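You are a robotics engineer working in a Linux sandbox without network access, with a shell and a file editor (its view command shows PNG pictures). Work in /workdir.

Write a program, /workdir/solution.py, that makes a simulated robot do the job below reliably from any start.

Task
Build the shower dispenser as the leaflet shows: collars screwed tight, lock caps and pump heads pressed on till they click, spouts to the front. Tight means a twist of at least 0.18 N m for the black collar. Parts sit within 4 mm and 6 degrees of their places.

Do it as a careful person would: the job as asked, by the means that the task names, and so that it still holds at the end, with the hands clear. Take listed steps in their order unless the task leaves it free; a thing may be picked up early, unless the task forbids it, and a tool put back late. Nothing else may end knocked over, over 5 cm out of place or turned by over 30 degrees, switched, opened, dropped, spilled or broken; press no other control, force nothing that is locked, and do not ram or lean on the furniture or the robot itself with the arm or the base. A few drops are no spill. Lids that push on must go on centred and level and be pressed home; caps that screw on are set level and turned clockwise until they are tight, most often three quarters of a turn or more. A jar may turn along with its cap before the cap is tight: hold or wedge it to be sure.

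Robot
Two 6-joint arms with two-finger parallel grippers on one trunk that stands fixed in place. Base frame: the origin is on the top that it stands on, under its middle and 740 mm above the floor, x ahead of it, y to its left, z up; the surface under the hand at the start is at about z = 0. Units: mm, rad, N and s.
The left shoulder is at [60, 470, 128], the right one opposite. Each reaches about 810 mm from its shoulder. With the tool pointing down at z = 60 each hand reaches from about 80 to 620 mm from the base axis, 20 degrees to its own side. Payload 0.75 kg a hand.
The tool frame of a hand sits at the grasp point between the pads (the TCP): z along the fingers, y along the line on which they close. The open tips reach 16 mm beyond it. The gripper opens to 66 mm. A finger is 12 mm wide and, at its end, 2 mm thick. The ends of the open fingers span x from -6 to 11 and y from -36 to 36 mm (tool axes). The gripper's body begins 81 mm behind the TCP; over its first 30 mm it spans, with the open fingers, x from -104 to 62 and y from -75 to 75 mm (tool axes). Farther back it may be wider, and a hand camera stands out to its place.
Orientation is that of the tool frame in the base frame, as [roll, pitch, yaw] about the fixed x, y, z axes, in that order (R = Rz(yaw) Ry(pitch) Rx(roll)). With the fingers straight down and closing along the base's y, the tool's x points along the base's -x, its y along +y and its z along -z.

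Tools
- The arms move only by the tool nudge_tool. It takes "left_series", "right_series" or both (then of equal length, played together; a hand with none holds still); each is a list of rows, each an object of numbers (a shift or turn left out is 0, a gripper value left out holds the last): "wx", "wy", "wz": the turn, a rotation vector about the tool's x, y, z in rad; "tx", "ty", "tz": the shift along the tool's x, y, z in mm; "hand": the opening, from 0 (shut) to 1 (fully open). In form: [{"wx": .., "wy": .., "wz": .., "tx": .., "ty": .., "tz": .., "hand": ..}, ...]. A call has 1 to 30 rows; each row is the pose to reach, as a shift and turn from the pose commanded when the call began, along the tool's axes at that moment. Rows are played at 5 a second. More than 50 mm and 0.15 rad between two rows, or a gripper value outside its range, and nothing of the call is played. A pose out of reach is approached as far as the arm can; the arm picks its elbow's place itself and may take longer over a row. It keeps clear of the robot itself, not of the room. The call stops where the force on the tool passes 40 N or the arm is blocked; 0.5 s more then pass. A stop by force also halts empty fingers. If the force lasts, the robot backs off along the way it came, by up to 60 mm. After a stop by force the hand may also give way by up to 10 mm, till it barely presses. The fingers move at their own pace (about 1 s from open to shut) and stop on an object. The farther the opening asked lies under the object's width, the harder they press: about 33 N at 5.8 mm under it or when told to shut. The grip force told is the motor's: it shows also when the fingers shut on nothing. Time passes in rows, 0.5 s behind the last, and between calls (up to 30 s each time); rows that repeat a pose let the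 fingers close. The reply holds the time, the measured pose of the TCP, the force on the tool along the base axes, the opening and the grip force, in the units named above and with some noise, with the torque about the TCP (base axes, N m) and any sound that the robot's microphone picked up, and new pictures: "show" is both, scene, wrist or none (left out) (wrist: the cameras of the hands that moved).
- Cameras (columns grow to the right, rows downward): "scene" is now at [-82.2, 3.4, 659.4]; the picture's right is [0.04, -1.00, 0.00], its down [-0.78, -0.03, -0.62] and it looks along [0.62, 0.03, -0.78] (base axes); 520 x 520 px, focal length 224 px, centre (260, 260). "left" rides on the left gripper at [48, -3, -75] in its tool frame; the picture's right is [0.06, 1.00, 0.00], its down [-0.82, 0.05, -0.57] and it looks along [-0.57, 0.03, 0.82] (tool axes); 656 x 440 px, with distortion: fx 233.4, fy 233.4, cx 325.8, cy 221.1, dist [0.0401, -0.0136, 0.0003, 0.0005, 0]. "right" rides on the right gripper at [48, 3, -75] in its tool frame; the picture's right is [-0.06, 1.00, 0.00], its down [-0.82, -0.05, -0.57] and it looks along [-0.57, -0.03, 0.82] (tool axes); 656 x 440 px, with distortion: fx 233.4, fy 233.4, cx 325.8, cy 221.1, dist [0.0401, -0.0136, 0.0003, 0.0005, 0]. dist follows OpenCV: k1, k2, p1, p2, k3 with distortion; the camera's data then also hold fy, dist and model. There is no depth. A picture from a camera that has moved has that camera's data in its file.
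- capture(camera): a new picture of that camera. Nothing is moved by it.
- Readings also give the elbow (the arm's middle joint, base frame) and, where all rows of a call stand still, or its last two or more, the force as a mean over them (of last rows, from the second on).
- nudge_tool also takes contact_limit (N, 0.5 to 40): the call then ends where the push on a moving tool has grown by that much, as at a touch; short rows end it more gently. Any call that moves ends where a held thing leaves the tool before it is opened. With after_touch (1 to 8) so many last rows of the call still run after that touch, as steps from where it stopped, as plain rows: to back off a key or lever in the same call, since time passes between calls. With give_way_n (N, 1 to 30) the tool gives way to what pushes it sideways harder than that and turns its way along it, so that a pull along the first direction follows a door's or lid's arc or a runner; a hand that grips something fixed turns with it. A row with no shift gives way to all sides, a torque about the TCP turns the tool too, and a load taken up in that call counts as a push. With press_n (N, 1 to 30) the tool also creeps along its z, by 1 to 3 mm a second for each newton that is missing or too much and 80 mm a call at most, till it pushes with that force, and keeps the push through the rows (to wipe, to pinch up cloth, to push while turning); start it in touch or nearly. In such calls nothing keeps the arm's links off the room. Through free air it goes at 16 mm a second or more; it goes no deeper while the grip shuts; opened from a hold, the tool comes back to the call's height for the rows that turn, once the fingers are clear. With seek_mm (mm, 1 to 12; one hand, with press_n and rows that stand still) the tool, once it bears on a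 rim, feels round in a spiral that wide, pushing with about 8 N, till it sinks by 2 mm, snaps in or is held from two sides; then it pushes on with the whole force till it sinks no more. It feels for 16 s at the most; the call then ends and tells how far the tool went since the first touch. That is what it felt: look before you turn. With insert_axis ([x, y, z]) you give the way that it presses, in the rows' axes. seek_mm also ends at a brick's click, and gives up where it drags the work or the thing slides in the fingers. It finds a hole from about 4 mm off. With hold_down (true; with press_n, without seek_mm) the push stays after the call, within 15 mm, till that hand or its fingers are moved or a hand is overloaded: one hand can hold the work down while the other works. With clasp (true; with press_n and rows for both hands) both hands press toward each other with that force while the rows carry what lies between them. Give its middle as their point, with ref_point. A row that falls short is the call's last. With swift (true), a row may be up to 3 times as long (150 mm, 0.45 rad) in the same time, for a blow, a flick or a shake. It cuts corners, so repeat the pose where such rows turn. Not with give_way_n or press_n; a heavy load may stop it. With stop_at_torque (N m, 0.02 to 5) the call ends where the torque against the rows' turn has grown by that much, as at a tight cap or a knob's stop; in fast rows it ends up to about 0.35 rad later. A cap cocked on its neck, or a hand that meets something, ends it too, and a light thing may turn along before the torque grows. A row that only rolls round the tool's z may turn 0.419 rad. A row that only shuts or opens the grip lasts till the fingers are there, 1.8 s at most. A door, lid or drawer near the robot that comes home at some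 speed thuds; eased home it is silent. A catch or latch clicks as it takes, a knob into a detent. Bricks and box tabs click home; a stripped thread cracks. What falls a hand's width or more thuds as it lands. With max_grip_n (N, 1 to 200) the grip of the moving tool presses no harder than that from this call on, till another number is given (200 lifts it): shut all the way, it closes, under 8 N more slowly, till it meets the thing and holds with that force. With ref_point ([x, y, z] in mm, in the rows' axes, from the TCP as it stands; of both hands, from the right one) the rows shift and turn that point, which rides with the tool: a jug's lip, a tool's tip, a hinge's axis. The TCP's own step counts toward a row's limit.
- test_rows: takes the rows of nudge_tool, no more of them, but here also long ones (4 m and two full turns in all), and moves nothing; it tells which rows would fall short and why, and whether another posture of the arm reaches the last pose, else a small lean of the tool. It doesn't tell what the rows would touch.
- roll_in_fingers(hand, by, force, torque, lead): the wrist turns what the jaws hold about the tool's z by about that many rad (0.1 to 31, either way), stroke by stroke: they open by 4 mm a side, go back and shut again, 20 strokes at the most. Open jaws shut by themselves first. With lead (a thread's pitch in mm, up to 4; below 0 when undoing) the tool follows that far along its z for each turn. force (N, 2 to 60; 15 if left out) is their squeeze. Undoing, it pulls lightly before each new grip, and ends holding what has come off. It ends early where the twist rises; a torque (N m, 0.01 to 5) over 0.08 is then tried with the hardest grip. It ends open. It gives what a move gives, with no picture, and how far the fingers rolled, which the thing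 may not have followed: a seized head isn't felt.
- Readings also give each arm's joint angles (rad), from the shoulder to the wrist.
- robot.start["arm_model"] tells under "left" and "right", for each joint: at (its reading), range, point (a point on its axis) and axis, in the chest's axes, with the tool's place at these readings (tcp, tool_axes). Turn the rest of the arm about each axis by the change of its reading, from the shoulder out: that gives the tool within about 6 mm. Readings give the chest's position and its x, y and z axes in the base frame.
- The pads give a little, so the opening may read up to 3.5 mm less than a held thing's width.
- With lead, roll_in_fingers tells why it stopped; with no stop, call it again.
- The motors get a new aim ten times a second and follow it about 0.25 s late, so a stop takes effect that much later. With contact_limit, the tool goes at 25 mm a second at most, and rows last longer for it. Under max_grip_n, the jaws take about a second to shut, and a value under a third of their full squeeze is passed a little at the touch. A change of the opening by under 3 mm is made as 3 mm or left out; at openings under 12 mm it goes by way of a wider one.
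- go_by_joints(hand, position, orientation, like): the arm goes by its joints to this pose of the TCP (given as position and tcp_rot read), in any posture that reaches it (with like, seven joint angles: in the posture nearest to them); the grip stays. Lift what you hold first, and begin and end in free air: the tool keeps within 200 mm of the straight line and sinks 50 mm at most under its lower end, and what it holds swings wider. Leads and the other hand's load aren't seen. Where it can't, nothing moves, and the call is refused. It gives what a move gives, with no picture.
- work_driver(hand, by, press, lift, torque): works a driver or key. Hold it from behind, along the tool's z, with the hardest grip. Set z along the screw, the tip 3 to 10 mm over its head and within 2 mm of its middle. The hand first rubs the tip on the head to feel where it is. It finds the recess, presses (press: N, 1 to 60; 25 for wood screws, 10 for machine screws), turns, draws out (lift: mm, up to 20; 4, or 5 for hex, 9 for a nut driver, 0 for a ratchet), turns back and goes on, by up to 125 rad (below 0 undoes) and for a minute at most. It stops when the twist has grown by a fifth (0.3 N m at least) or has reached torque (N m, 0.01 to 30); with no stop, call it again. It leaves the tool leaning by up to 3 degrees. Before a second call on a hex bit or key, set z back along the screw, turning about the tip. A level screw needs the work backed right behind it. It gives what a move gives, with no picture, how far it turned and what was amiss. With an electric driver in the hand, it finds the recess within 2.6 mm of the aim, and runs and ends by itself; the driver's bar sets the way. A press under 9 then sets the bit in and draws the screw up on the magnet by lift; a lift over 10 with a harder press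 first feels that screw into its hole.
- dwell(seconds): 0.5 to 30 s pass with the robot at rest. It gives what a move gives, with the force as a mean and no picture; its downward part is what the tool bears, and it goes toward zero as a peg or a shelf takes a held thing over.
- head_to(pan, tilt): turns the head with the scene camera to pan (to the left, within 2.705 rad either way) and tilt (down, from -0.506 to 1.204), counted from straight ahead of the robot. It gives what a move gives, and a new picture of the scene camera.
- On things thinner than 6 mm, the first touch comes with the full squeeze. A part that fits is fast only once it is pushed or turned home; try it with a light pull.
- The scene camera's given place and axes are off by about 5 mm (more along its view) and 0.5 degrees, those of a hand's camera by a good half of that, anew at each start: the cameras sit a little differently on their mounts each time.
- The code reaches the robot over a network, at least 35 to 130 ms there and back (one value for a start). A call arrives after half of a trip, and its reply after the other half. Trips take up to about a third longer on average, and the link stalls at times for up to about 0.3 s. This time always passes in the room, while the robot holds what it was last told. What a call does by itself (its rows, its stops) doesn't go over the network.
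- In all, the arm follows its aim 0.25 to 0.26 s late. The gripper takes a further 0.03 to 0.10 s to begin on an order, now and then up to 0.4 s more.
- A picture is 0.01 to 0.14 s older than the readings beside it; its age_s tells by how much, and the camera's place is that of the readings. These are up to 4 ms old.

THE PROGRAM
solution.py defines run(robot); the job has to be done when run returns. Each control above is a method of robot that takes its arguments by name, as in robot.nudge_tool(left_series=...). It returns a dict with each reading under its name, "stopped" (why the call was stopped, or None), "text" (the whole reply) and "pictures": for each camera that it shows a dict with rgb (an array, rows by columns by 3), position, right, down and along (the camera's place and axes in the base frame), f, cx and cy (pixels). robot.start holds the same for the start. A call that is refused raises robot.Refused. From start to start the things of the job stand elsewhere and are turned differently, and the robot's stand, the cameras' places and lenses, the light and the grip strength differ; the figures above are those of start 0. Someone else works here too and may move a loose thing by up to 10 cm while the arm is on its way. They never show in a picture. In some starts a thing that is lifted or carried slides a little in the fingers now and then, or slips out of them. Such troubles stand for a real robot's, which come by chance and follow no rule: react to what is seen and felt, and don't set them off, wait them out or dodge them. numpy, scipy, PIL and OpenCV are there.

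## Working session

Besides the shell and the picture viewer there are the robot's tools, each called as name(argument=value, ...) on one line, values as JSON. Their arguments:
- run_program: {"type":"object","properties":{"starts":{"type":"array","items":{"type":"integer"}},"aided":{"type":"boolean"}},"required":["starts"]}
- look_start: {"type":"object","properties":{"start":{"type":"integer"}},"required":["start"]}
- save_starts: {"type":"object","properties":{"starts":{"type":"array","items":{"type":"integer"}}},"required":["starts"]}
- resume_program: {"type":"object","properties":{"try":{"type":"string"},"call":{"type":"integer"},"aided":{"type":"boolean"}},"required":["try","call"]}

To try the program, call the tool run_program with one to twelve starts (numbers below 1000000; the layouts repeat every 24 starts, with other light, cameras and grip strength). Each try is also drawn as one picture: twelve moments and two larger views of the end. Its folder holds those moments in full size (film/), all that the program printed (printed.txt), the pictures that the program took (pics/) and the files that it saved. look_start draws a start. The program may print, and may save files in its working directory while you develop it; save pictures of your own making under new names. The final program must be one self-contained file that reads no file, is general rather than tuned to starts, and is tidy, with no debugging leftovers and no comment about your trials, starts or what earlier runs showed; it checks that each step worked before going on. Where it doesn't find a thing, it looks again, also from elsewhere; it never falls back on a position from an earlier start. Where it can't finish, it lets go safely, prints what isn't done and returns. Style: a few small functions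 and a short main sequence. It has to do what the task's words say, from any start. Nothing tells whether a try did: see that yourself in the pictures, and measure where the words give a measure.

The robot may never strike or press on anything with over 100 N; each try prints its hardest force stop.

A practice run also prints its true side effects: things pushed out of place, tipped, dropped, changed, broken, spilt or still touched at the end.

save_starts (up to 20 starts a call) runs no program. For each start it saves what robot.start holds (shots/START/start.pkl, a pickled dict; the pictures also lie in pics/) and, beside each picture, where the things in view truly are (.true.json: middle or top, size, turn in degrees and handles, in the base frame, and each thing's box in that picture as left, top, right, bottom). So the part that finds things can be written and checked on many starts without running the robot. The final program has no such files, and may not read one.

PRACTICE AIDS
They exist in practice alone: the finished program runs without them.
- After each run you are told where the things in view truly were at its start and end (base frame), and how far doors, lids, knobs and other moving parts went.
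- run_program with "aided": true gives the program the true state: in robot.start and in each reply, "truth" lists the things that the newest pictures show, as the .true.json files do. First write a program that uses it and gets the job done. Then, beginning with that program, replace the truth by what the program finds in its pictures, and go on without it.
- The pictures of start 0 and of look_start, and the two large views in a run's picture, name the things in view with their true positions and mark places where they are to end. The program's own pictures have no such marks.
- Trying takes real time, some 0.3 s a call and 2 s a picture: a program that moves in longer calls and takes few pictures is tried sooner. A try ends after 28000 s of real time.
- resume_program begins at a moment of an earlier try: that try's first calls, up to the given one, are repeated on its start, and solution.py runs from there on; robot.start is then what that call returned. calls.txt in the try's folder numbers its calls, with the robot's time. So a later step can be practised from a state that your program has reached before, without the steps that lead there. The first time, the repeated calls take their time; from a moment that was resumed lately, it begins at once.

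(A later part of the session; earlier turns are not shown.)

```bash
cd /workdir && cat src/f_plan.py; python3 - <<'E'
import cv2,numpy as np
a=cv2.imread('/workdir/runs/034_start202/pics/1006_right.png')[::-1,::-1]; b=cv2.imread('/workdir/runs/034_start202/pics/997_right.png')[::-1,::-1]
cv2.imwrite('/workdir/v/b.png',np.hstack([cv2.resize(x[170:330,240:420],None,fx=3.4,fy=3.4,interpolation=cv2.INTER_CUBIC) for x in (b,a)]))
E
```

```text
# ---------------------------------------------------------------- choosing grips

HOVER = 45.0
HAND_BOXES = [((-33, 33), (-75, 75), (-81,)), ((-33, 33), (-75, 75), (-120,)), ((44, 68), (-22, 22), (-74, -100)),
              ((-115, -40), (-30, 30), (-95, -147))]
HAND = np.array([(x, y, z) for xs, ys, zs in HAND_BOXES for z in zs
                 for x in np.linspace(*xs, 1 + int(np.ptp(xs) / 10)) for y in np.linspace(*ys, 1 + int(np.ptp(ys) / 10))])


def dots(solids):
    """Points along the edges of solids, a few mm apart."""
    ends = [solid.points[edge] for solid in solids for edge in solid.edges]
    return np.unique(np.vstack([np.linspace(a, b, 2 + int(norm(b - a) / 6)) for a, b in ends]).round(), axis=0)


FINGER_DOTS = dots([Solid(FINGER), Solid(KNUCKLE)])


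def clearances(arm, tool, opening, obstacles, load=np.zeros((0, 3))):
    """How far the hand, the forearm and the points of a load stay from the table and from each obstacle."""
    swing, shoulder = arm.joints_for(tool)[:2]
    elbow = apply(arm.root @ frame(turn=(0, 0, swing)) @ frame(turn=(0, shoulder, 0)), (0, 0, arm.links[0]))
    limb = np.linspace(apply(tool, (0, 0, -arm.links[2])), elbow, 10)
    fine = apply(tool, np.vstack([*both_fingers(FINGER_DOTS, opening), load]))
    points = np.vstack([fine, apply(tool, HAND), limb])
    padding = np.repeat([0, 4, 45], [len(fine), len(HAND), len(limb)])
    return np.array([(points[:, 2] - padding).min(), *((solid.distance(points) - padding).min() for solid in obstacles)])


def strain(arm, tool):
    """How awkward the arm's posture is at a tool pose; infinite where it cannot be taken."""
    _, _, elbow, forearm, bend, roll = arm.joints_for(tool)
    if arm.span(tool) > REACH or elbow > 2.8 or not 0.2 < bend < 2.05 or abs(forearm) > 1.3 or abs(roll) > 2.3:
        return np.inf
    return 0.3 * roll ** 2 + 0.5 * forearm ** 2 + (max(arm.span(tool) - 565, 0) / 25) ** 2 + (max(0.45 - bend, 0) / 0.2) ** 2


def crowding(arm, tool, opening, obstacles):
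    """How cramped the hand is on its way down to a tool pose; infinite where it would touch something."""
    gaps = np.min([clearances(arm, raised(tool, rise), opening, obstacles) for rise in (0, 13, 26, 39)], axis=0)
    return np.inf if gaps.min() < 0.3 else np.sum((np.maximum(12 - gaps[1:], 0) / 6) ** 2)


def grip_on(kind, heading, tilt):
    """The tool's pose in a part's own frame, for a heading and a tilt in degrees."""
    tool = pointing(kind.tips, np.radians(heading), np.radians(tilt)) @ frame((-2.5 if tilt else 0, 0, -9))
    tool = raised(tool, kind.tips[2] - apply(tool, FINGER)[:, 2].min())
    return inv(ON_ITS_SIDE) @ tool if kind in TOPPLED.values() else tool


@dataclass
class Plan:
    cost: float
    arm: Arm
    kind: Kind              # how the part is held
    grip: np.ndarray        # the tool in the part's frame
    goal: np.ndarray
    spin: np.ndarray        # the turn of the part at its goal that leaves it looking the same


def best_plan(arms, kind, part, goal, obstacles, tried=()):
    """The easiest way for one arm to take a part to the goal, or None; grips like those already tried count as harder."""
    known = {}

    def cached(rate, arm, tool, *more):
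        key = rate, arm.side, (tool.round(2) + 0).tobytes()
        if key not in known:
            known[key] = rate(arm, tool, *more)
        return known[key]

    def posture(arm, tool):
        return strain(arm, tool) + strain(arm, raised(tool, kind.lift))

    period = 0 if kind in TOPPLED.values() and lean_of(goal) < 1 else kind.period
    spins = [upright(0, 0, 0, yaw) for yaw in np.arange(0, 6.28, period or np.pi / 12)]
    plans = []
    for arm, tilt, heading, rise in itertools.product(arms, kind.tilts, kind.headings, kind.rises):
        grip = raised(grip_on(kind, heading, tilt), rise)
        cost = cached(posture, arm, part.pose @ grip) + (tilt / 20) ** 2 + rise / 2
        cost += sum(3 * np.exp(-norm(gap(tool, part.pose @ grip) / np.repeat((30, 0.35), 3)) ** 2) for other, tool in tried if other is arm)
        plans += [Plan(cost + cached(posture, arm, goal @ spin @ grip), arm, kind, grip, goal, spin) for spin in spins if cost < np.inf]
    best, least = None, np.inf
    for plan in sorted(plans, key=lambda plan: plan.cost):
        if plan.cost >= least:
            break
        plan.cost += sum(cached(crowding, plan.arm, pose @ plan.grip, kind.opening, obstacles) for pose in (part.pose, goal @ plan.spin))
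        if plan.cost < least and plan.arm.permits(part.pose @ plan.grip):
            best, least = plan, plan.cost
    return best
```

View /workdir/v/b.png

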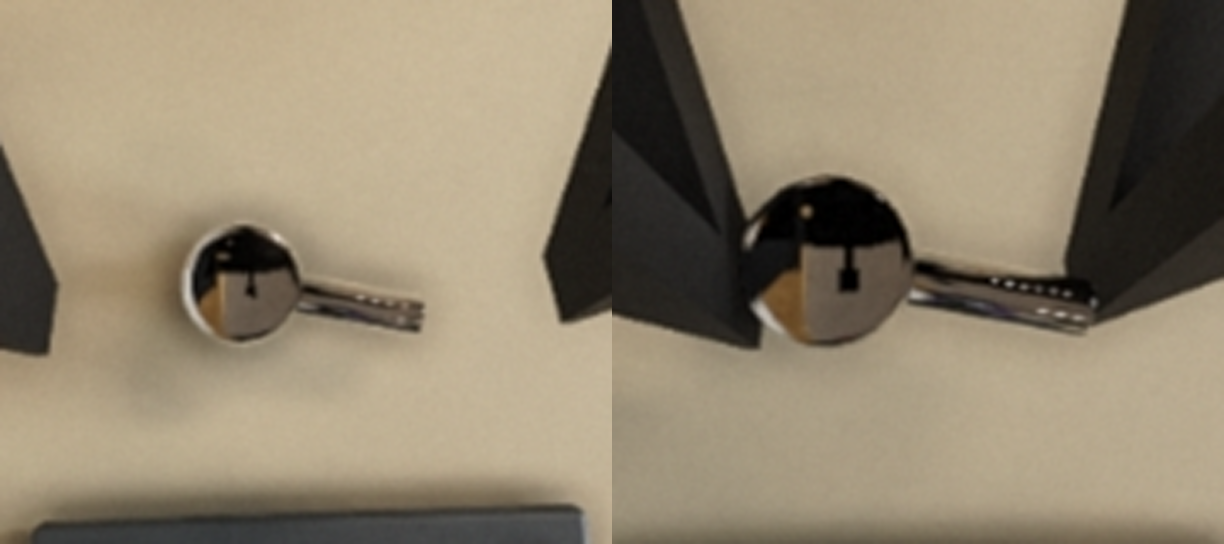

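```bash
cd /workdir; cat mock.py; grep -n -A42 "def play" src/c_arm.py; grep -l "fetch\|42.8" runs/*/dev.txt 2>/dev/null | head; cat src/z_hooks.py | head -70
```

```text
# ideal mock: kinematics only, vision replaced by the layout
from dv import *
import dv, traceback
from multiprocessing import Pool
def layout(s):
    th=[]
    for c in('scene','left','right'):
        for t in json.load(open(f'shots/{s}/pics/000_{c}.true.json'))['things']:
            if not any(t['name']==u['name'] and t['centre']==u['centre'] for u in th): th.append(t)
    P=max([t['centre'] for t in th if 'tube' in t['name']],key=lambda p:p[1]); xb,yb=P[0]-99.5,P[1]+244
    L=[(BASE,upright(xb,yb)),(RACK,upright(P[0],P[1]-56)),(LEAFLET,upright(xb+(120 if s in(2,5,10) else 228),yb-60*(s in(2,10))))]
    for t in th:
        n=t['name'].split(); x,y=t['centre'][:2]; a=np.radians(t['yaw'])
        if n[-1]=='bottle': L.append((BOTTLES[n[0]],upright(x,y,0,a)))
        if n[-1]=='plate': L.append((PLATES[n[0]],upright(x,y,4)))
        if n[-1]=='bar': L.append((BAR,upright(x,y,12)))
        if n[-1]=='collar': L.append((COLLAR,upright(x,y)))
        if n[-1]=='head': L.append((HEAD,upright(x,y,0,a+np.pi/2*(1 if s%2 else -1))@frame((11,0,0))))
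    rg=np.random.default_rng(s); n=0
    while n<2:
        p=np.array([xb-rg.uniform(80,190),yb-rg.uniform(40,200),5])
        if min(so.distance(p[None])[0] for k,T in L for so in placed(k.solids,T))>40 and norm(p)>90: L.append((CAP,upright(*p[:2]))); n+=1
    return L
class MFit:
    def __init__(s,*a,**k): s.move=np.eye(4); s.match=.9; s.count=200; s.step=np.zeros(6); s.covariance=np.eye(6)*1e-4; s.fill=1
class MView:
    def __init__(s,picture,pose=None,hiders=()): s.picture=picture; s.pose=np.eye(4) if pose is None else pose; s.hiders=list(hiders)
    def paint(s,k): return None
def one(s):
    L=layout(s); start=pickle.load(open(f'shots/{s}/start.pkl','rb')); out=[]; N=[0,0]
    class R:
        def head_to(s,**k): return dict(pictures=dict(scene={}))
        def test_rows(s,**k): return dict(text='')
    R.start=start; used=[]; R.Refused=KeyError
    def spot(view,kind,known,guess=None,dropped=False):
        if guess is not None: return .9,guess
        for i,(k,T) in enumerate(L):
            if k is kind and i not in used: used.append(i); return .9,T
        return 0,None
    def play(A,aims,opening=None,**k):
        N[0]+=1; N[1]+=len(A.rows(aims)); A.aim=aims[-1]; A.reply=dict(stopped=None,text='',pictures={A.side:{}})
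        if opening is not None: A.width=opening or cur[0].width
        return True
    def follow(A,path,push=0,free=True,**k):
        play(A,path); A.joints=path[-1]
        if A.load: A.load.pose=A.pose@A.held
        return True
    cur=[None]; rf=dv.reach_for; dv.reach_for=lambda a,k,t:(cur.__setitem__(0,k),rf(a,k,t)); hv=Bench.hover
    def hover(b,a,t):
        r=hv(b,a,t); r[2,3]-t[2,3]>50 and out.append('^%d'%(r[2,3]-t[2,3])); return r
    Bench.hover=hover; rd=Arm.read; tk=dv.take
    def take(b,part,goal):
        p=tk(b,part,goal); goal=p.goal
        if p: out.append('%s%s%d:%.0f'%(part.kind.name.split()[-1][:2],p.arm.side[0].upper(),round(57.3*(np.pi-lean_of(p.grip))),p.cost)+('>%d,%d'%(*goal[:2,3],) if goal[2,3]==0 else ''))
        return p
    Arm.play=play; Arm.follow=follow; Arm.regain=lambda A:None; Arm.read=lambda A,r: r and rd(A,r)
    dv.press=lambda a,t:True; dv.print=lambda *a:out.append("!! "+" ".join(a)); dv.pass_rim=lambda b,a,h,o,r,f:(dv.lower(a,dv.line_up(b,a,h,o,r+GAP,np.zeros(3)),r,f,0),True)[1]; dv.pass_stem=dv.pass_rim; Arm.swirl=lambda A,d,r:follow(A,A.plumb(A.pose,-d)); dv.turn_down=lambda a,t:12.7; dv.spot=spot; dv.Fit=MFit; dv.View=MView; dv.take=take; dv.fit_standing=lambda v,k,p,*a:(.9,p); t=time.time()
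    try: dv.run(R())
    except Trouble as e: out.append('!! '+str(e))
    except Exception: out.append(traceback.format_exc()[-500:])
    Arm.read=rd; dv.take=tk; dv.reach_for=rf; Bench.hover=hv
    print(s,'%ds'%(time.time()-t),N,' '.join(out),flush=True)
if __name__=='__main__': Pool(2).map(one,[int(a) for a in sys.argv[1:]] or range(24),1)
138:    def play(self, aims, opening=None, **limits):
139-        """Sends commanded joint angles to the arm; tells whether it got through them all."""
140-        path = self.rows(aims)
141-        for first in range(0, len(path), 30):
142-            part = path[first:first + 30]
143-            series = self.series(part)
144-            for row in series if opening is not None else ():
145-                row["hand"] = min(1.0, opening / OPEN)
146-            self.read(self.robot.nudge_tool(**{self.side + "_series": series}, **limits))
147-            self.aim = part[-1]
148-            if self.reply["stopped"] or "out of reach" in self.reply["text"]:
149-                self.aim, self.lost = self.joints, True
150-                if self.load and self.width < self.load.kind.width - 6:
151-                    raise Trouble(f"the {self.load.kind.name} slipped out of the fingers")
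152-                return False
153-        return True
154-
155-    def follow(self, path, push=0.0, free=True, **options):
156-        """Goes through joint angles, bearing down with the push (N). In free air the lag's trim is learnt."""
157-        last, aims, self.way = self.joints, [], np.zeros(6)
158-        for joints in path:
159-            self.way = np.clip(self.way + (joints - last) / 0.0015, -1, 1)
160-            aims.append(joints + self.lag(joints, self.way) - push * self.chain(joints)[1][2] / STIFFNESS)
161-            last = joints
162-        done = self.play(aims, **options)
163-        if done and free and not self.lost:
164-            driven = np.array([self.way == 1, self.way == -1])
165-            self.trim += driven * (0.4 * np.clip(last - self.joints, -0.005, 0.005) - 0.25 * self.trim)
166-        return done
167-
168-    def path(self, start, goal, pace=35.0):
169-        """Joint angles along a straight way, at most pace mm apart, easing in and out while the wrist turns evenly."""
170-        ends = np.array([self.joints_for(start), self.joints_for(goal)])
171-        length = max(norm(gap(start, goal)[:3]) / pace, np.abs(ends[1] - ends[0]).max() / 0.13)
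172-        path = []
173-        for time in np.linspace(0, 1, int(1.5 * length) + 4)[1:]:
174-            share = time * time * (3 - 2 * time)
175-            pose = self.pose_at((1 - share, share) @ ends, self.errors)
176-            point = (1 - share) * start[:3, 3] + share * goal[:3, 3]
177-            swings = [np.arctan2(*(p - self.shoulder)[1::-1]) for p in (pose[:3, 3], point)]
178-            path.append(self.joints_for(self.within_reach(shifted(pose, np.r_[point - pose[:3, 3], 0, 0, swings[1] - swings[0]]))))
179-        return path
180-
runs/014_start3/dev.txt
runs/014_start5/dev.txt
runs/014_start8/dev.txt
runs/015_start13/dev.txt
runs/015_start2/dev.txt
runs/015_start5/dev.txt
runs/017_start32/dev.txt
runs/017_start38/dev.txt
runs/017_start46/dev.txt
runs/019_start52/dev.txt


# ================= DEV HOOKS
import pickle, traceback, time as _time, sys as _sys
np.set_printoptions(precision=2, suppress=True, linewidth=220)
DEV = dict(calls=[], fits=[], moves=[], notes=[])
_LOGF = open("dev.txt", "w")
def dlog(*a):
    t = DEV["calls"][-1][2].get("time",0) if DEV["calls"] else 0
    print("[%d %.0f]" % (len(DEV["calls"]), t), *a, file=_LOGF, flush=True)
class Proxy:
    def __init__(s, r): s.r = r; s.start = r.start; s.Refused = r.Refused; DEV["start"] = s.strip(r.start, 0)
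    def strip(s, rep, n):
        for c, p in rep.get("pictures", {}).items(): p["file"] = "%03d_%s" % (n, c)
        out = dict(rep); out["pictures"] = {c: {k: v for k, v in p.items() if k != "rgb"} for c, p in rep.get("pictures", {}).items()}
        return out
    def __getattr__(s, name):
        def call(**kw):
            rep = getattr(s.r, name)(**kw)
            DEV["calls"].append((name, kw, s.strip(rep, len(DEV["calls"]) + 1)))
            if rep.get("stopped"): dlog("STOP", name, rep["stopped"][:150])
            if "heard" in rep: dlog("HEARD", rep["heard"])
            if "out of reach" in rep["text"]: dlog("REACH", [l for l in rep["text"].splitlines() if "out of reach" in l])
            return rep
        return call
_vi = View.__init__
def _vinit(self, picture, *a, **k):
    _vi(self, picture, *a, **k); self.file = picture.get("file")
View.__init__ = _vinit
_SEEN = {}
def _raw(solids): return [_SEEN.setdefault(s.points.tobytes(), (s.points.astype(np.float32), s.planes.astype(np.float32), s.edges, s.normals.astype(np.float32), s.bores)) for s in solids]
_fi = Fit.__init__
def _finit(self, view, solids, pivot, spread, hiders=(), *a, **k):
    _fi(self, view, solids, pivot, spread, hiders, *a, **k)
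    f = _sys._getframe(1)
    while f.f_code.co_name in ("<genexpr>", "<listcomp>"): f = f.f_back
    who = f.f_code.co_name + "<" + f.f_back.f_code.co_name
    if who.startswith("find_mount") or who.startswith("fitted") and (f.f_locals["share"] == 1 or "scene" in view.file or self.match < 0.4): return
    DEV["fits"].append(dict(who=who, file=view.file, pose=view.pose, solids=_raw(solids), hiders=_raw([*hiders, *view.hiders]), pivot=pivot, spread=spread, move=self.move, match=self.match, step=self.step, fill=self.fill, count=self.count))
    if not who.startswith(("fitted", "calibrate")): dlog("   fit", len(DEV["fits"]) - 1, who, view.file, self.step * [1, 1, 1, 57.3, 57.3, 57.3], "m %.2f n %d f %.2f" % (self.match, self.count, self.fill))
Fit.__init__ = _finit
_af = Arm.follow
def _follow(self, path, push=0.0, free=True, **o):
    q0, trim = self.joints, self.trim.copy(); done = _af(self, path, push, free, **o)
    DEV["moves"].append(dict(n=len(DEV["calls"]), side=self.side, who=_sys._getframe(1).f_code.co_name, q0=q0, want=path[-1], q=self.joints, aim=self.aim, way=self.way, trim=trim, push=push, free=free, done=done, lost=self.lost, rows=len(path), errors=self.errors))
    return done
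Arm.follow = _follow
def _trace(owner, name, fmt):
    f = owner[name] if isinstance(owner, dict) else getattr(owner, name)
    def g(*a, **k):
        try: r = f(*a, **k)
        except Trouble as e: dlog(name.upper(), "TROUBLE", e); raise
        try: dlog(name.upper(), fmt(r, *a, **k))
        except ZeroDivisionError: pass
        except Exception as e: dlog(name.upper(), "fmt", e)
        return r
    owner.__setitem__(name, g) if isinstance(owner, dict) else setattr(owner, name, g)
def _p(T): return "(%.1f %.1f %.1f | %.1f %.1f %.1f)" % (*T[:3, 3], *(57.3 * twist(upright(0, 0, 0, -yaw_of(T)) @ T)[3:5]), 57.3 * yaw_of(T))
def _g(a, b): return "(%.1f %.1f %.1f | %.1f %.1f %.1f)" % tuple(gap(a, b) * [1, 1, 1, 57.3, 57.3, 57.3])
_G = globals()
_trace(_G, "take", lambda r, b, p, g: "%s %s" % (p.kind.name, (r or 1 / 0) and "%s tilt %.0f cost %.1f w %.1f" % (r.arm.side + "-relay" * (r.goal is not g) + "-long" * (r.kind is HEAD_FETCHES[0]) + "-slant" * (r.kind is HEAD_FETCHES[1]), 57.3 * (np.pi - lean_of(r.grip)), r.cost, r.arm.width)))
_trace(_G, "lower", lambda r, a, t, rim, f, rad: "%.1f rim %s floor %s r %s off %s F %s" % (r, rim, f, rad, _g(t, a.pose), a.reply[a.side + "_force"]))
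_trace(_G, "press", lambda r, a, t: "%s off %s %s" % ("snap" in a.sounds, _g(t, a.pose), " ".join("%d:%.1f" % (m["push"], a.pose_at(m["q"], a.errors)[2, 3] - t[2, 3]) for m in DEV["moves"][-5:] if m["who"] == "press")))
_trace(_G, "keep_straight", lambda r, b, a, g: _p(inv(g) @ a.load.pose))
_trace(_G, "inspect", lambda r, b, a, p, **k: "%s %s" % (p.kind.name, _p(inv(b.built[0].pose) @ p.pose)))
_trace(_G, "line_up", lambda r, b, a, h, o, z, bias: "%s z %.1f bias %s miss %s" % (a.load.kind.name, z, bias, _g(raised(r, z) @ a.held, a.load.pose)))
_trace(_G, "pass_rim", lambda r, *a: r)
_trace(Bench, "locate", lambda r, b, v, p: "%s %s %s" % (p.kind.name, _p(p.pose), [(i, round(f["match"], 2)) for i, f in enumerate(DEV["fits"]) if f["file"] == v.file][:4]))
_trace(_G, "pass_stem", lambda r, *a: r)
_trace(Bench, "look_over", lambda r, b, p: _p(p.pose))
```

```bash
cd /workdir && grep -H -E "TAKE pump head.*(-long|-slant)" runs/*/dev.txt | cut -c1-160 | head -30; for d in runs/*/dev.txt; do grep -H -A14 -E "TAKE pump head.*(-long|-slant)" $d | grep -E "TROUBLE|STOP" | cut -c1-160; done | head; ls runs | cut -d_ -f1 | uniq -c | tr '\n' ' '; cat dv.py | head -20; for x in x1 x2 x3 x4 x5; do echo "== $x"; head -25 $x.py; done | cut -c1-200 | head -120
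```

```text
runs/019_start52/dev.txt:[1426 2604] TAKE pump head right-relay-long tilt 12 cost 0.4 w 41.2
runs/019_start63/dev.txt:[1020 1741] TAKE pump head right-relay-long tilt 0 cost 0.0 w 41.0
runs/019_start64/dev.txt:[1337 2370] TAKE pump head right-relay-long tilt 12 cost 0.5 w 41.2
runs/022_start72/dev.txt:[1110 2380] TAKE pump head right-relay-long tilt 12 cost 0.5 w 39.9
runs/022_start76/dev.txt:[1006 1684] TAKE pump head right-relay-long tilt 12 cost 0.4 w 40.3
runs/022_start82/dev.txt:[940 1634] TAKE pump head right-relay-long tilt 24 cost 6.2 w 41.0
runs/022_start86/dev.txt:[1043 1756] TAKE pump head right-relay-long tilt 24 cost 5.2 w 41.0
runs/022_start87/dev.txt:[1099 1884] TAKE pump head right-relay-long tilt 0 cost 0.0 w 41.2
runs/022_start88/dev.txt:[1346 2314] TAKE pump head right-relay-long tilt 12 cost 2.7 w 39.2
runs/023_start72/dev.txt:[51 1982] TAKE pump head right-relay-long tilt 24 cost 1.6 w 40.4
runs/033_start178/dev.txt:[1233 2393] TAKE pump head right-relay-long tilt 24 cost 6.5 w 40.9
runs/033_start178/dev.txt-[1260 2448] PUT TROUBLE injected
runs/033_start178/dev.txt-[1260 2448] MOVE_PART TROUBLE injected
      1 002       1 004       2 005       3 006       2 008       1 009       2 010       3 011       1 012       1 013       6 014      12 015       1 016       8 017       1 018       8 019       1 020       1 021       8 022       1 023      12 024       4 025       4 026       4 027      12 028      12 029       1 030       1 031       1 032       4 033      12 034 # dev helpers
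import sys,glob,pickle,json,time,os
for f in sorted(glob.glob('/workdir/src/[a-y]_*.py')): exec(compile(open(f).read(),f,'exec'))
np.set_printoptions(precision=2,suppress=True,linewidth=200)
def pic(f):
    d=json.load(open(f+'.json')); d['rgb']=cv2.imread(f+'.png')[...,::-1]; return d
def overlay(view,solids,hiders=(),scale=1,gamma=.7,crop=None,text='',flip=True,spacing=3.):
    im=(255*(view.rgb.clip(0,255)/255)**gamma).astype(np.uint8)[...,::-1]
    uv=view.project(outline(view,solids,hiders,None,spacing)[0]) if len(solids) else np.zeros((0,2))
    o=np.zeros(2)
    if crop is not None:
        c=(uv.min(0)+uv.max(0))/2 if len(uv) else view.size/2; h=np.array(crop)
        o=np.clip(c-h/2,0,view.size-h).astype(int); im=im[o[1]:o[1]+h[1],o[0]:o[0]+h[0]]
    im=cv2.resize(im,None,fx=scale,fy=scale,interpolation=cv2.INTER_CUBIC)
    for u in (uv-o+.5)*scale-.5: cv2.circle(im,tuple(np.rint(u).astype(int).tolist()),int(scale>=2),(255,255,0),-1)
    if flip: im=im[::-1,::-1].copy()
    cv2.putText(im,text,(4,14),0,.45,(0,0,255),1)
    return im
def sheet(ims,cols,name='a'):
    H=max(i.shape[0] for i in ims);W=max(i.shape[1] for i in ims)
== x1
def run(robot):
    T={}
    for t in robot.start["truth"]["things"] if isinstance(robot.start["truth"],dict) else robot.start["truth"]:
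        T.setdefault(t["name"],[]).append(np.array(t["centre"],float))
    pump=max(T["dip tube pump"],key=lambda p:p[1]); B=upright(pump[0]-93,pump[1]+244); S=placed(BASE,B); DEV["B"]=B
    arms=[Arm(robot,s) for s in("left","right")]
    park=lambda A: pointing(A.shoulder+(260,np.sign(A.shoulder[1])*40,130),np.sign(A.shoulder[1])*0.15)
    for A in arms: A.regain(); A.go(park(A))
    for pan in(-0.6,0.6,0): robot.head_to(pan=pan,tilt=1.0)
    for A in arms:
        rad=np.arctan2(*(B[:3,3]-A.shoulder)[1::-1]); V=[]
        for sw,tilt,back,z in((0,25,150,200),(40,15,110,190),(-35,40,200,190),(0,5,60,185),(70,20,120,185),(0,45,260,230)):
            h=rad-np.sign(rad)*np.radians(sw); p=B[:3,3]+(-back*np.cos(h),-back*np.sin(h),z)
            A.go(pointing(p,h,np.radians(tilt))); V.append((A.look(),A.joints))
        A.find_mount([v for v,q in V]); dlog("mount",twist(inv(MOUNTS[A.side])@A.mount))
        for v,q in V:
            old=v.pose; v.pose=A.pose_at(q,A.errors)@A.mount; v.hiders=placed(v.hiders,A.pose_at(q,A.errors)@MOUNTS[A.side]@inv(old))
            piv=frame(A.pose_at(q,A.errors)[:3,3]); f=Fit(v,S,piv,(8,8,8,.05,.05,.05) if not A.sightings else (5,5,5,.02,.02,.02))
            keep=A.joints; A.joints=q
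            if f.match>.6: A.learn(v,f,piv)
            A.joints=keep
        dlog("errors",A.errors*([1000]*6+[1]*3)); DEV[A.side]=(A.errors,A.mount)
        def near(name): return min([p for n in T if name in n for p in T[n]],key=lambda p:abs(norm((p-A.shoulder)[:2])-380))
        for name,z in((("bottle",135),("plate",65),("bar",60)) if A.side=="left" else (("pump"+"",165),("collar",50),("head",50))):
            p=near("tube pump" if name=="pump" else name); rad=np.arctan2(*(p-A.shoulder)[1::-1]); side=np.sign(A.shoulder[1])
== x2
ST={'stopped': None, 'text': 'time: 0.0\nleft_position: [345.9, 78.6, 256.0]\nleft_tcp_rot: [3.128, -0.009, -3.141]\nleft_force: [-1.0, -0.7, -0.4]\nleft_ft_torque: [-0.02, -0.02, -0.02]\nleft_width: 
M={'aim': [-0.9615363577127128, 0.6422367054375402, 1.0862825869807913, 0.014501555340641186, 1.4323096936713293, -0.15123629601395575], 'errors': [0.006731525277662354, -0.002481290409587931, -0.0043

def run(robot):
    rep=robot.start; robot.start=ST; A=Arm(robot,"left"); A.read(rep)
    A.aim,A.errors,A.trim=(np.array(M[k]) for k in("aim","errors","trim")); A.lost=False
    E=np.eye(6)[5]; q0=A.joints.copy(); z0=A.pose[2,3]; turned=0
    L=[]
    def log(*a): dlog(*a,"dz %.1f w %.1f g %.1f"%(A.pose[2,3]-z0,A.width,A.reply["left_grip_force"]),L); L.clear()
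    def to(r,dz,push,**k):
        q=A.joints_for(raised(A.pose_at(q0,A.errors),dz)); q[5]=r
        r0=A.aim[5]; n=int(abs(r-r0)/.1)+2
        A.play([np.r_[(q+A.lag(q,np.array([0,push,push,0,0,0])))[:5],x] for x in np.linspace(r0,r,n)[1:]],**k)
        L.append(round(1000*(A.aim[5]-A.joints[5])))
    for k in range(2):
        to(-2.2,-turned*.48,0); A.play([A.aim],0,max_grip_n=8)
        for r in (-.7,.8,2.3): turned+=1.5; to(r,-turned*.48,.7)
        log("run"); A.grip(42)
    for force in (6,9,12,17,24,200):
        to(-2.2,-6,0); A.play([A.aim],0,max_grip_n=force)
        for r in -2.2+(np.arange(1,22)*.2 if force==6 else np.array([.02,.04,.06,.08,.1,.13,.16,.2,.3,.4,.5,.6,.8])):
            to(r,-6,.3)
        log("force",force); A.grip(42); A.look()
== x3
import base64
def run(robot):
    bench = unsnap(robot, pickle.loads(base64.b64decode(@STATE@)))
    base = bench.built[0]; pump = [t for t in bench.built if t.kind is PUMP][-1]
    install(bench, HEAD, pump, upright(0, 0, 24, yaw_of(base.pose) - yaw_of(pump.pose)))
    bench.park()
== x4
_put, _DONE = put, set()
def put(bench, arm, host, offset):
    part = arm.load
    if part.kind in _DONE or len(_DONE) >= 3:
        return _put(bench, arm, host, offset)
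    _DONE.add(part.kind)
    src = part.pose.copy()
    for rise in (45, 70):
        far = np.array(bench.free_spots()[0]) if src[0, 3] < 300 else src[:2, 3] + (25, -110)
        path = arm.path(arm.pose, arm.within_reach(upright(*(far - src[:2, 3]), rise) @ arm.pose))
        if bench.clear(arm, path[2:]): break
    else:
        return _put(bench, arm, host, offset)
    k = int(len(path) * 0.45)
    aims = [j + arm.lag(j, np.zeros(6)) for j in path]
    series = arm.series(arm.rows(aims))
    for row in series[max(len(series) // 2 - 1, 1):]: row["hand"] = 0.6
    arm.read(arm.robot.nudge_tool(**{arm.side + "_series": series[:30]})); arm.aim = aims[-1]
    arm.grip(0)
    dlog("DROPPED", [(t["centre"], t["yaw"], t["tilt"]) for t in arm.reply.get("truth", []) if part.kind.name.split()[0] in t["name"] and "bottle" in t["name"]])
    raise Trouble("slipped")
def build(bench):
    base = bench.find_base()
    bench.survey()
    for arm in reversed(bench.arms):
== x5
def build(bench):
    base = bench.find_base()
    bench.survey()
    for arm in reversed(bench.arms):
        bench.calibrate(arm)
    for colour, y in reversed(POCKETS.items()):
        install(bench, BOTTLES[colour], base, upright(0, y, 6))
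    for colour, y in POCKETS.items():
        install(bench, PLATES[colour], base, upright(-34.4, y, 6))
```

```bash
cd /workdir; for r in 030 031 032 033 034; do for d in runs/${r}_*; do echo "$d $(stat -c %y $d/solution.py | cut -c12-19) $(stat -c %y $d/pics/000_scene.png 2>/dev/null| cut -c12-19) $(stat -c %y $d/film.png | cut -c12-19) $(wc -l < $d/calls.txt)"; done; done; sed -n 70,120p src/z_hooks.py | cut -c1-220; cat build.py
```

```text
runs/030_start149 23:29:59 00:00:00 00:00:00 277
runs/031_start149 23:45:53  00:00:00 226
runs/032_start149 23:55:42  00:00:00 490
runs/033_start169 00:13:07 00:00:00 00:00:00 1309
runs/033_start170 00:13:03 00:00:00 00:00:00 7
runs/033_start173 00:13:07 00:00:00 00:00:00 1405
runs/033_start178 00:13:07 00:00:00 00:00:00 1412
runs/034_start192 01:42:18 00:00:00 00:00:00 1085
runs/034_start194 01:42:13 00:00:00 00:00:00 1059
runs/034_start196 01:41:51 00:00:00 00:00:00 1096
runs/034_start197 01:41:54 00:00:00 00:00:00 1097
runs/034_start199 01:42:16 00:00:00 00:00:00 1101
runs/034_start200 01:41:28 00:00:00 00:00:00 1126
runs/034_start202 01:41:29 00:00:00 00:00:00 1184
runs/034_start205 01:41:29 00:00:00 00:00:00 1019
runs/034_start206 01:42:17 00:00:00 00:00:00 1181
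runs/034_start208 01:41:54 00:00:00 00:00:00 1084
runs/034_start210 01:41:53 00:00:00 00:00:00 1082
runs/034_start215 01:41:29 00:00:00 00:00:00 1068
_trace(Bench, "look_over", lambda r, b, p: _p(p.pose))
_trace(_G, "recover", lambda r, *a: "")
_trace(_G, "move_part", lambda r, *a: r)
_trace(Bench, "survey", lambda r, b: " ".join("%s %.0f %.0f;" % (t.kind.name, *t.pose[:2, 3]) for t in b.built[:1] + b.fixed + b.loose))
_trace(Bench, "calibrate", lambda r, b, a: "%s %d %s" % (a.side, len(a.sightings), a.errors * ([1000] * 6 + [1] * 3)))
_trace(_G, "turn_down", lambda r, a, t: "%.2f w %.1f %s h %s" % (r, a.width, [round(1000 * (m["aim"][5] - m["q"][5])) for m in DEV["moves"][-5:]],
    " ".join("%.1f" % (a.pose_at(m["q"], a.errors)[2, 3] - t[2, 3]) for m in list(itertools.takewhile(lambda m: m["who"] == "roll_to", DEV["moves"][::-1]))[::-5])))
_trace(_G, "screw", lambda r, *a: "")
_trace(_G, "put", lambda r, *a: 1 / 0)
_trace(_G, "set_down", lambda r, *a: "")
_trace(Bench, "hover", lambda r, b, a, t: (r[2, 3] - t[2, 3] > 50 or 1 / 0) and round(r[2, 3] - t[2, 3]))
_trace(Bench, "register", lambda r, *a: 1 / 0)
ALLK = [BASE, PUMP, *LAID_OUT]
def snap(b):
    things = b.built + b.fixed + b.loose
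    return copy.deepcopy(dict(things=[(t.kind.name, t.pose, t.source, t.sure, t.stack and [things.index(u) for u in t.stack]) for t in things], n=(len(b.built), len(b.fixed)), surveys=b.surveys,
        stands={k.name: [s.points for s in v] for k, v in b.stands.items()},
        arms=[dict({k: getattr(a, k) for k in ("errors", "mount", "way", "trim", "held", "aim", "lost")}, load=things.index(a.load) if a.load else None) for a in b.arms]))
def unsnap(robot, d):
    b = Bench(robot); K = {k.name: k for k in ALLK}; things = [Thing(K[n], p, s, sure=u) for n, p, s, u, _ in d["things"]]; stacks = {}
    for t, x in zip(things, d["things"]):
        if x[4]: t.stack = stacks.setdefault(tuple(x[4]), [things[i] for i in x[4]])
    i, j = d["n"]; b.built, b.fixed, b.loose, b.surveys = things[:i], things[i:i + j], things[i + j:], d["surveys"]
    b.stands = {K[k]: [Solid(p) for p in v] for k, v in d["stands"].items()}
    for a, x in zip(b.arms, d["arms"]):
        a.__dict__.update(x); a.load = None if x["load"] is None else things[x["load"]]; a.read(robot.start)
    return b
DEV["snaps"] = []
def _snapped(name):
    f = _G[name]
    def g(b, *a, **k):
        DEV["snaps"].append((len(DEV["calls"]), name, snap(b))); return f(b, *a, **k)
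    _G[name] = g
for _n in ("put", "install", "screw"): _snapped(_n)
ATTEMPTS = 8
_inst = install
def install(bench, kind, host, offset):
    try: return _inst(bench, kind, host, offset)
    except Trouble as e:
        dlog("GIVEUP", e); print("GIVEUP", e)
        if kind in PLATES.values() or kind in (CAP, HEAD): return None
        raise
_run = run
def run(robot):
    try: _run(Proxy(robot))
    except BaseException: dlog(traceback.format_exc()); print(traceback.format_exc()[-300:])
    finally: pickle.dump(DEV, open("dev.pkl", "wb"))
# build.py [extra.py|-] [nohooks]
import sys,glob
s=''.join(open(f).read() for f in sorted(glob.glob('/workdir/src/[a-y]_*.py')))
if len(sys.argv)>1 and sys.argv[1]!='-': s+='\n\n'+open(sys.argv[1]).read()
if len(sys.argv)<3: s+=open('/workdir/src/z_hooks.py').read()
compile(s,'solution.py','exec'); open('/workdir/solution.py','w').write(s); print(len(s.splitlines()),'lines')
```

```bash
cd /workdir; cmp solution.py runs/034_start215/solution.py && echo same; for d in runs/034_*; do echo "$d head_to: $(grep head_to $d/calls.txt | awk '{printf "%s ",$1}') go_by_joints: $(grep go_by $d/calls.txt | awk '{printf "%s ",$1}') printed: $(wc -c < $d/printed.txt)"; done; grep -n -E "^(import|from) " solution.py; grep -n -i -E "\b(tried|trial|run [0-9]|earlier|layout|practice|TODO)\b" solution.py | grep -E '#|"""'; grep -n -A22 "def regain" solution.py
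```

```text
same
runs/034_start192 head_to: 5 6  go_by_joints: 1 3  printed: 0
runs/034_start194 head_to: 5 6  go_by_joints: 1 3  printed: 0
runs/034_start196 head_to: 5 6  go_by_joints: 1 3  printed: 0
runs/034_start197 head_to: 5 6 681  go_by_joints: 1 3  printed: 0
runs/034_start199 head_to: 5 6  go_by_joints: 1 3  printed: 0
runs/034_start200 head_to: 5 6 1016 1078  go_by_joints: 1 3  printed: 0
runs/034_start202 head_to: 5 6 965 1088 1107 1137  go_by_joints: 1 3 949 1151 1161 1168 1174 1180 1182  printed: 97
runs/034_start205 head_to: 5 6  go_by_joints: 1 3  printed: 0
runs/034_start206 head_to: 5 6  go_by_joints: 1 3  printed: 0
runs/034_start208 head_to: 5 6  go_by_joints: 1 3  printed: 0
runs/034_start210 head_to: 5 6  go_by_joints: 1 3  printed: 0
runs/034_start215 head_to: 5 6  go_by_joints: 1 3  printed: 0
5:import copy
6:import itertools
7:from collections import Counter
8:from contextlib import suppress
9:from dataclasses import dataclass, replace
10:from functools import cached_property
12:import cv2
13:import numpy as np
14:from numpy.linalg import inv, norm
15:from scipy.optimize import least_squares
16:from scipy.spatial import ConvexHull
17:from scipy.spatial.transform import Rotation
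624:    tries: tuple = ((0, 0, 0),)     # x, y and yaw, from a rough pose, at which its outline is tried
654:    tried: tuple = ()               # the arms and tool poses with which it has been gone for
890:    """The easiest way for one arm to take a part to the goal, or None; grips like those already tried count as harder."""
558:    def regain(self):
559-        """Tells the arm its command afresh, in free air, after a call that left it unknown."""
560-        if self.lost:
561-            aim = self.joints + self.lag(self.joints, self.way)
562-            pose = self.chain(aim)[0]
563-            with suppress(self.robot.Refused):
564-                self.read(self.robot.go_by_joints(hand=self.side, position=pose[:3, 3].tolist(), like=self.reply[self.side + "_joint angles"],
565-                                                  orientation=Rotation.from_matrix(pose[:3, :3]).as_euler("xyz").tolist()))
566-                self.aim, self.lost = aim, False
567-
568-    def grip(self, opening):
569-        self.play([self.aim], opening)
570-
571-    def view(self, picture, joints):
572-        tool = self.pose_at(joints, self.errors)
573-        fingers = [Solid(points) for piece in (FINGER, KNUCKLE) for points in both_fingers(piece, self.width)]
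574-        return View(picture, tool @ self.mount, placed(fingers, tool))
575-
576-    def look(self):
577-        self.play([self.aim], show="wrist")
578-        return self.view(self.reply["pictures"][self.side], self.joints)
579-
580-    def find_mount(self, pictures):
```

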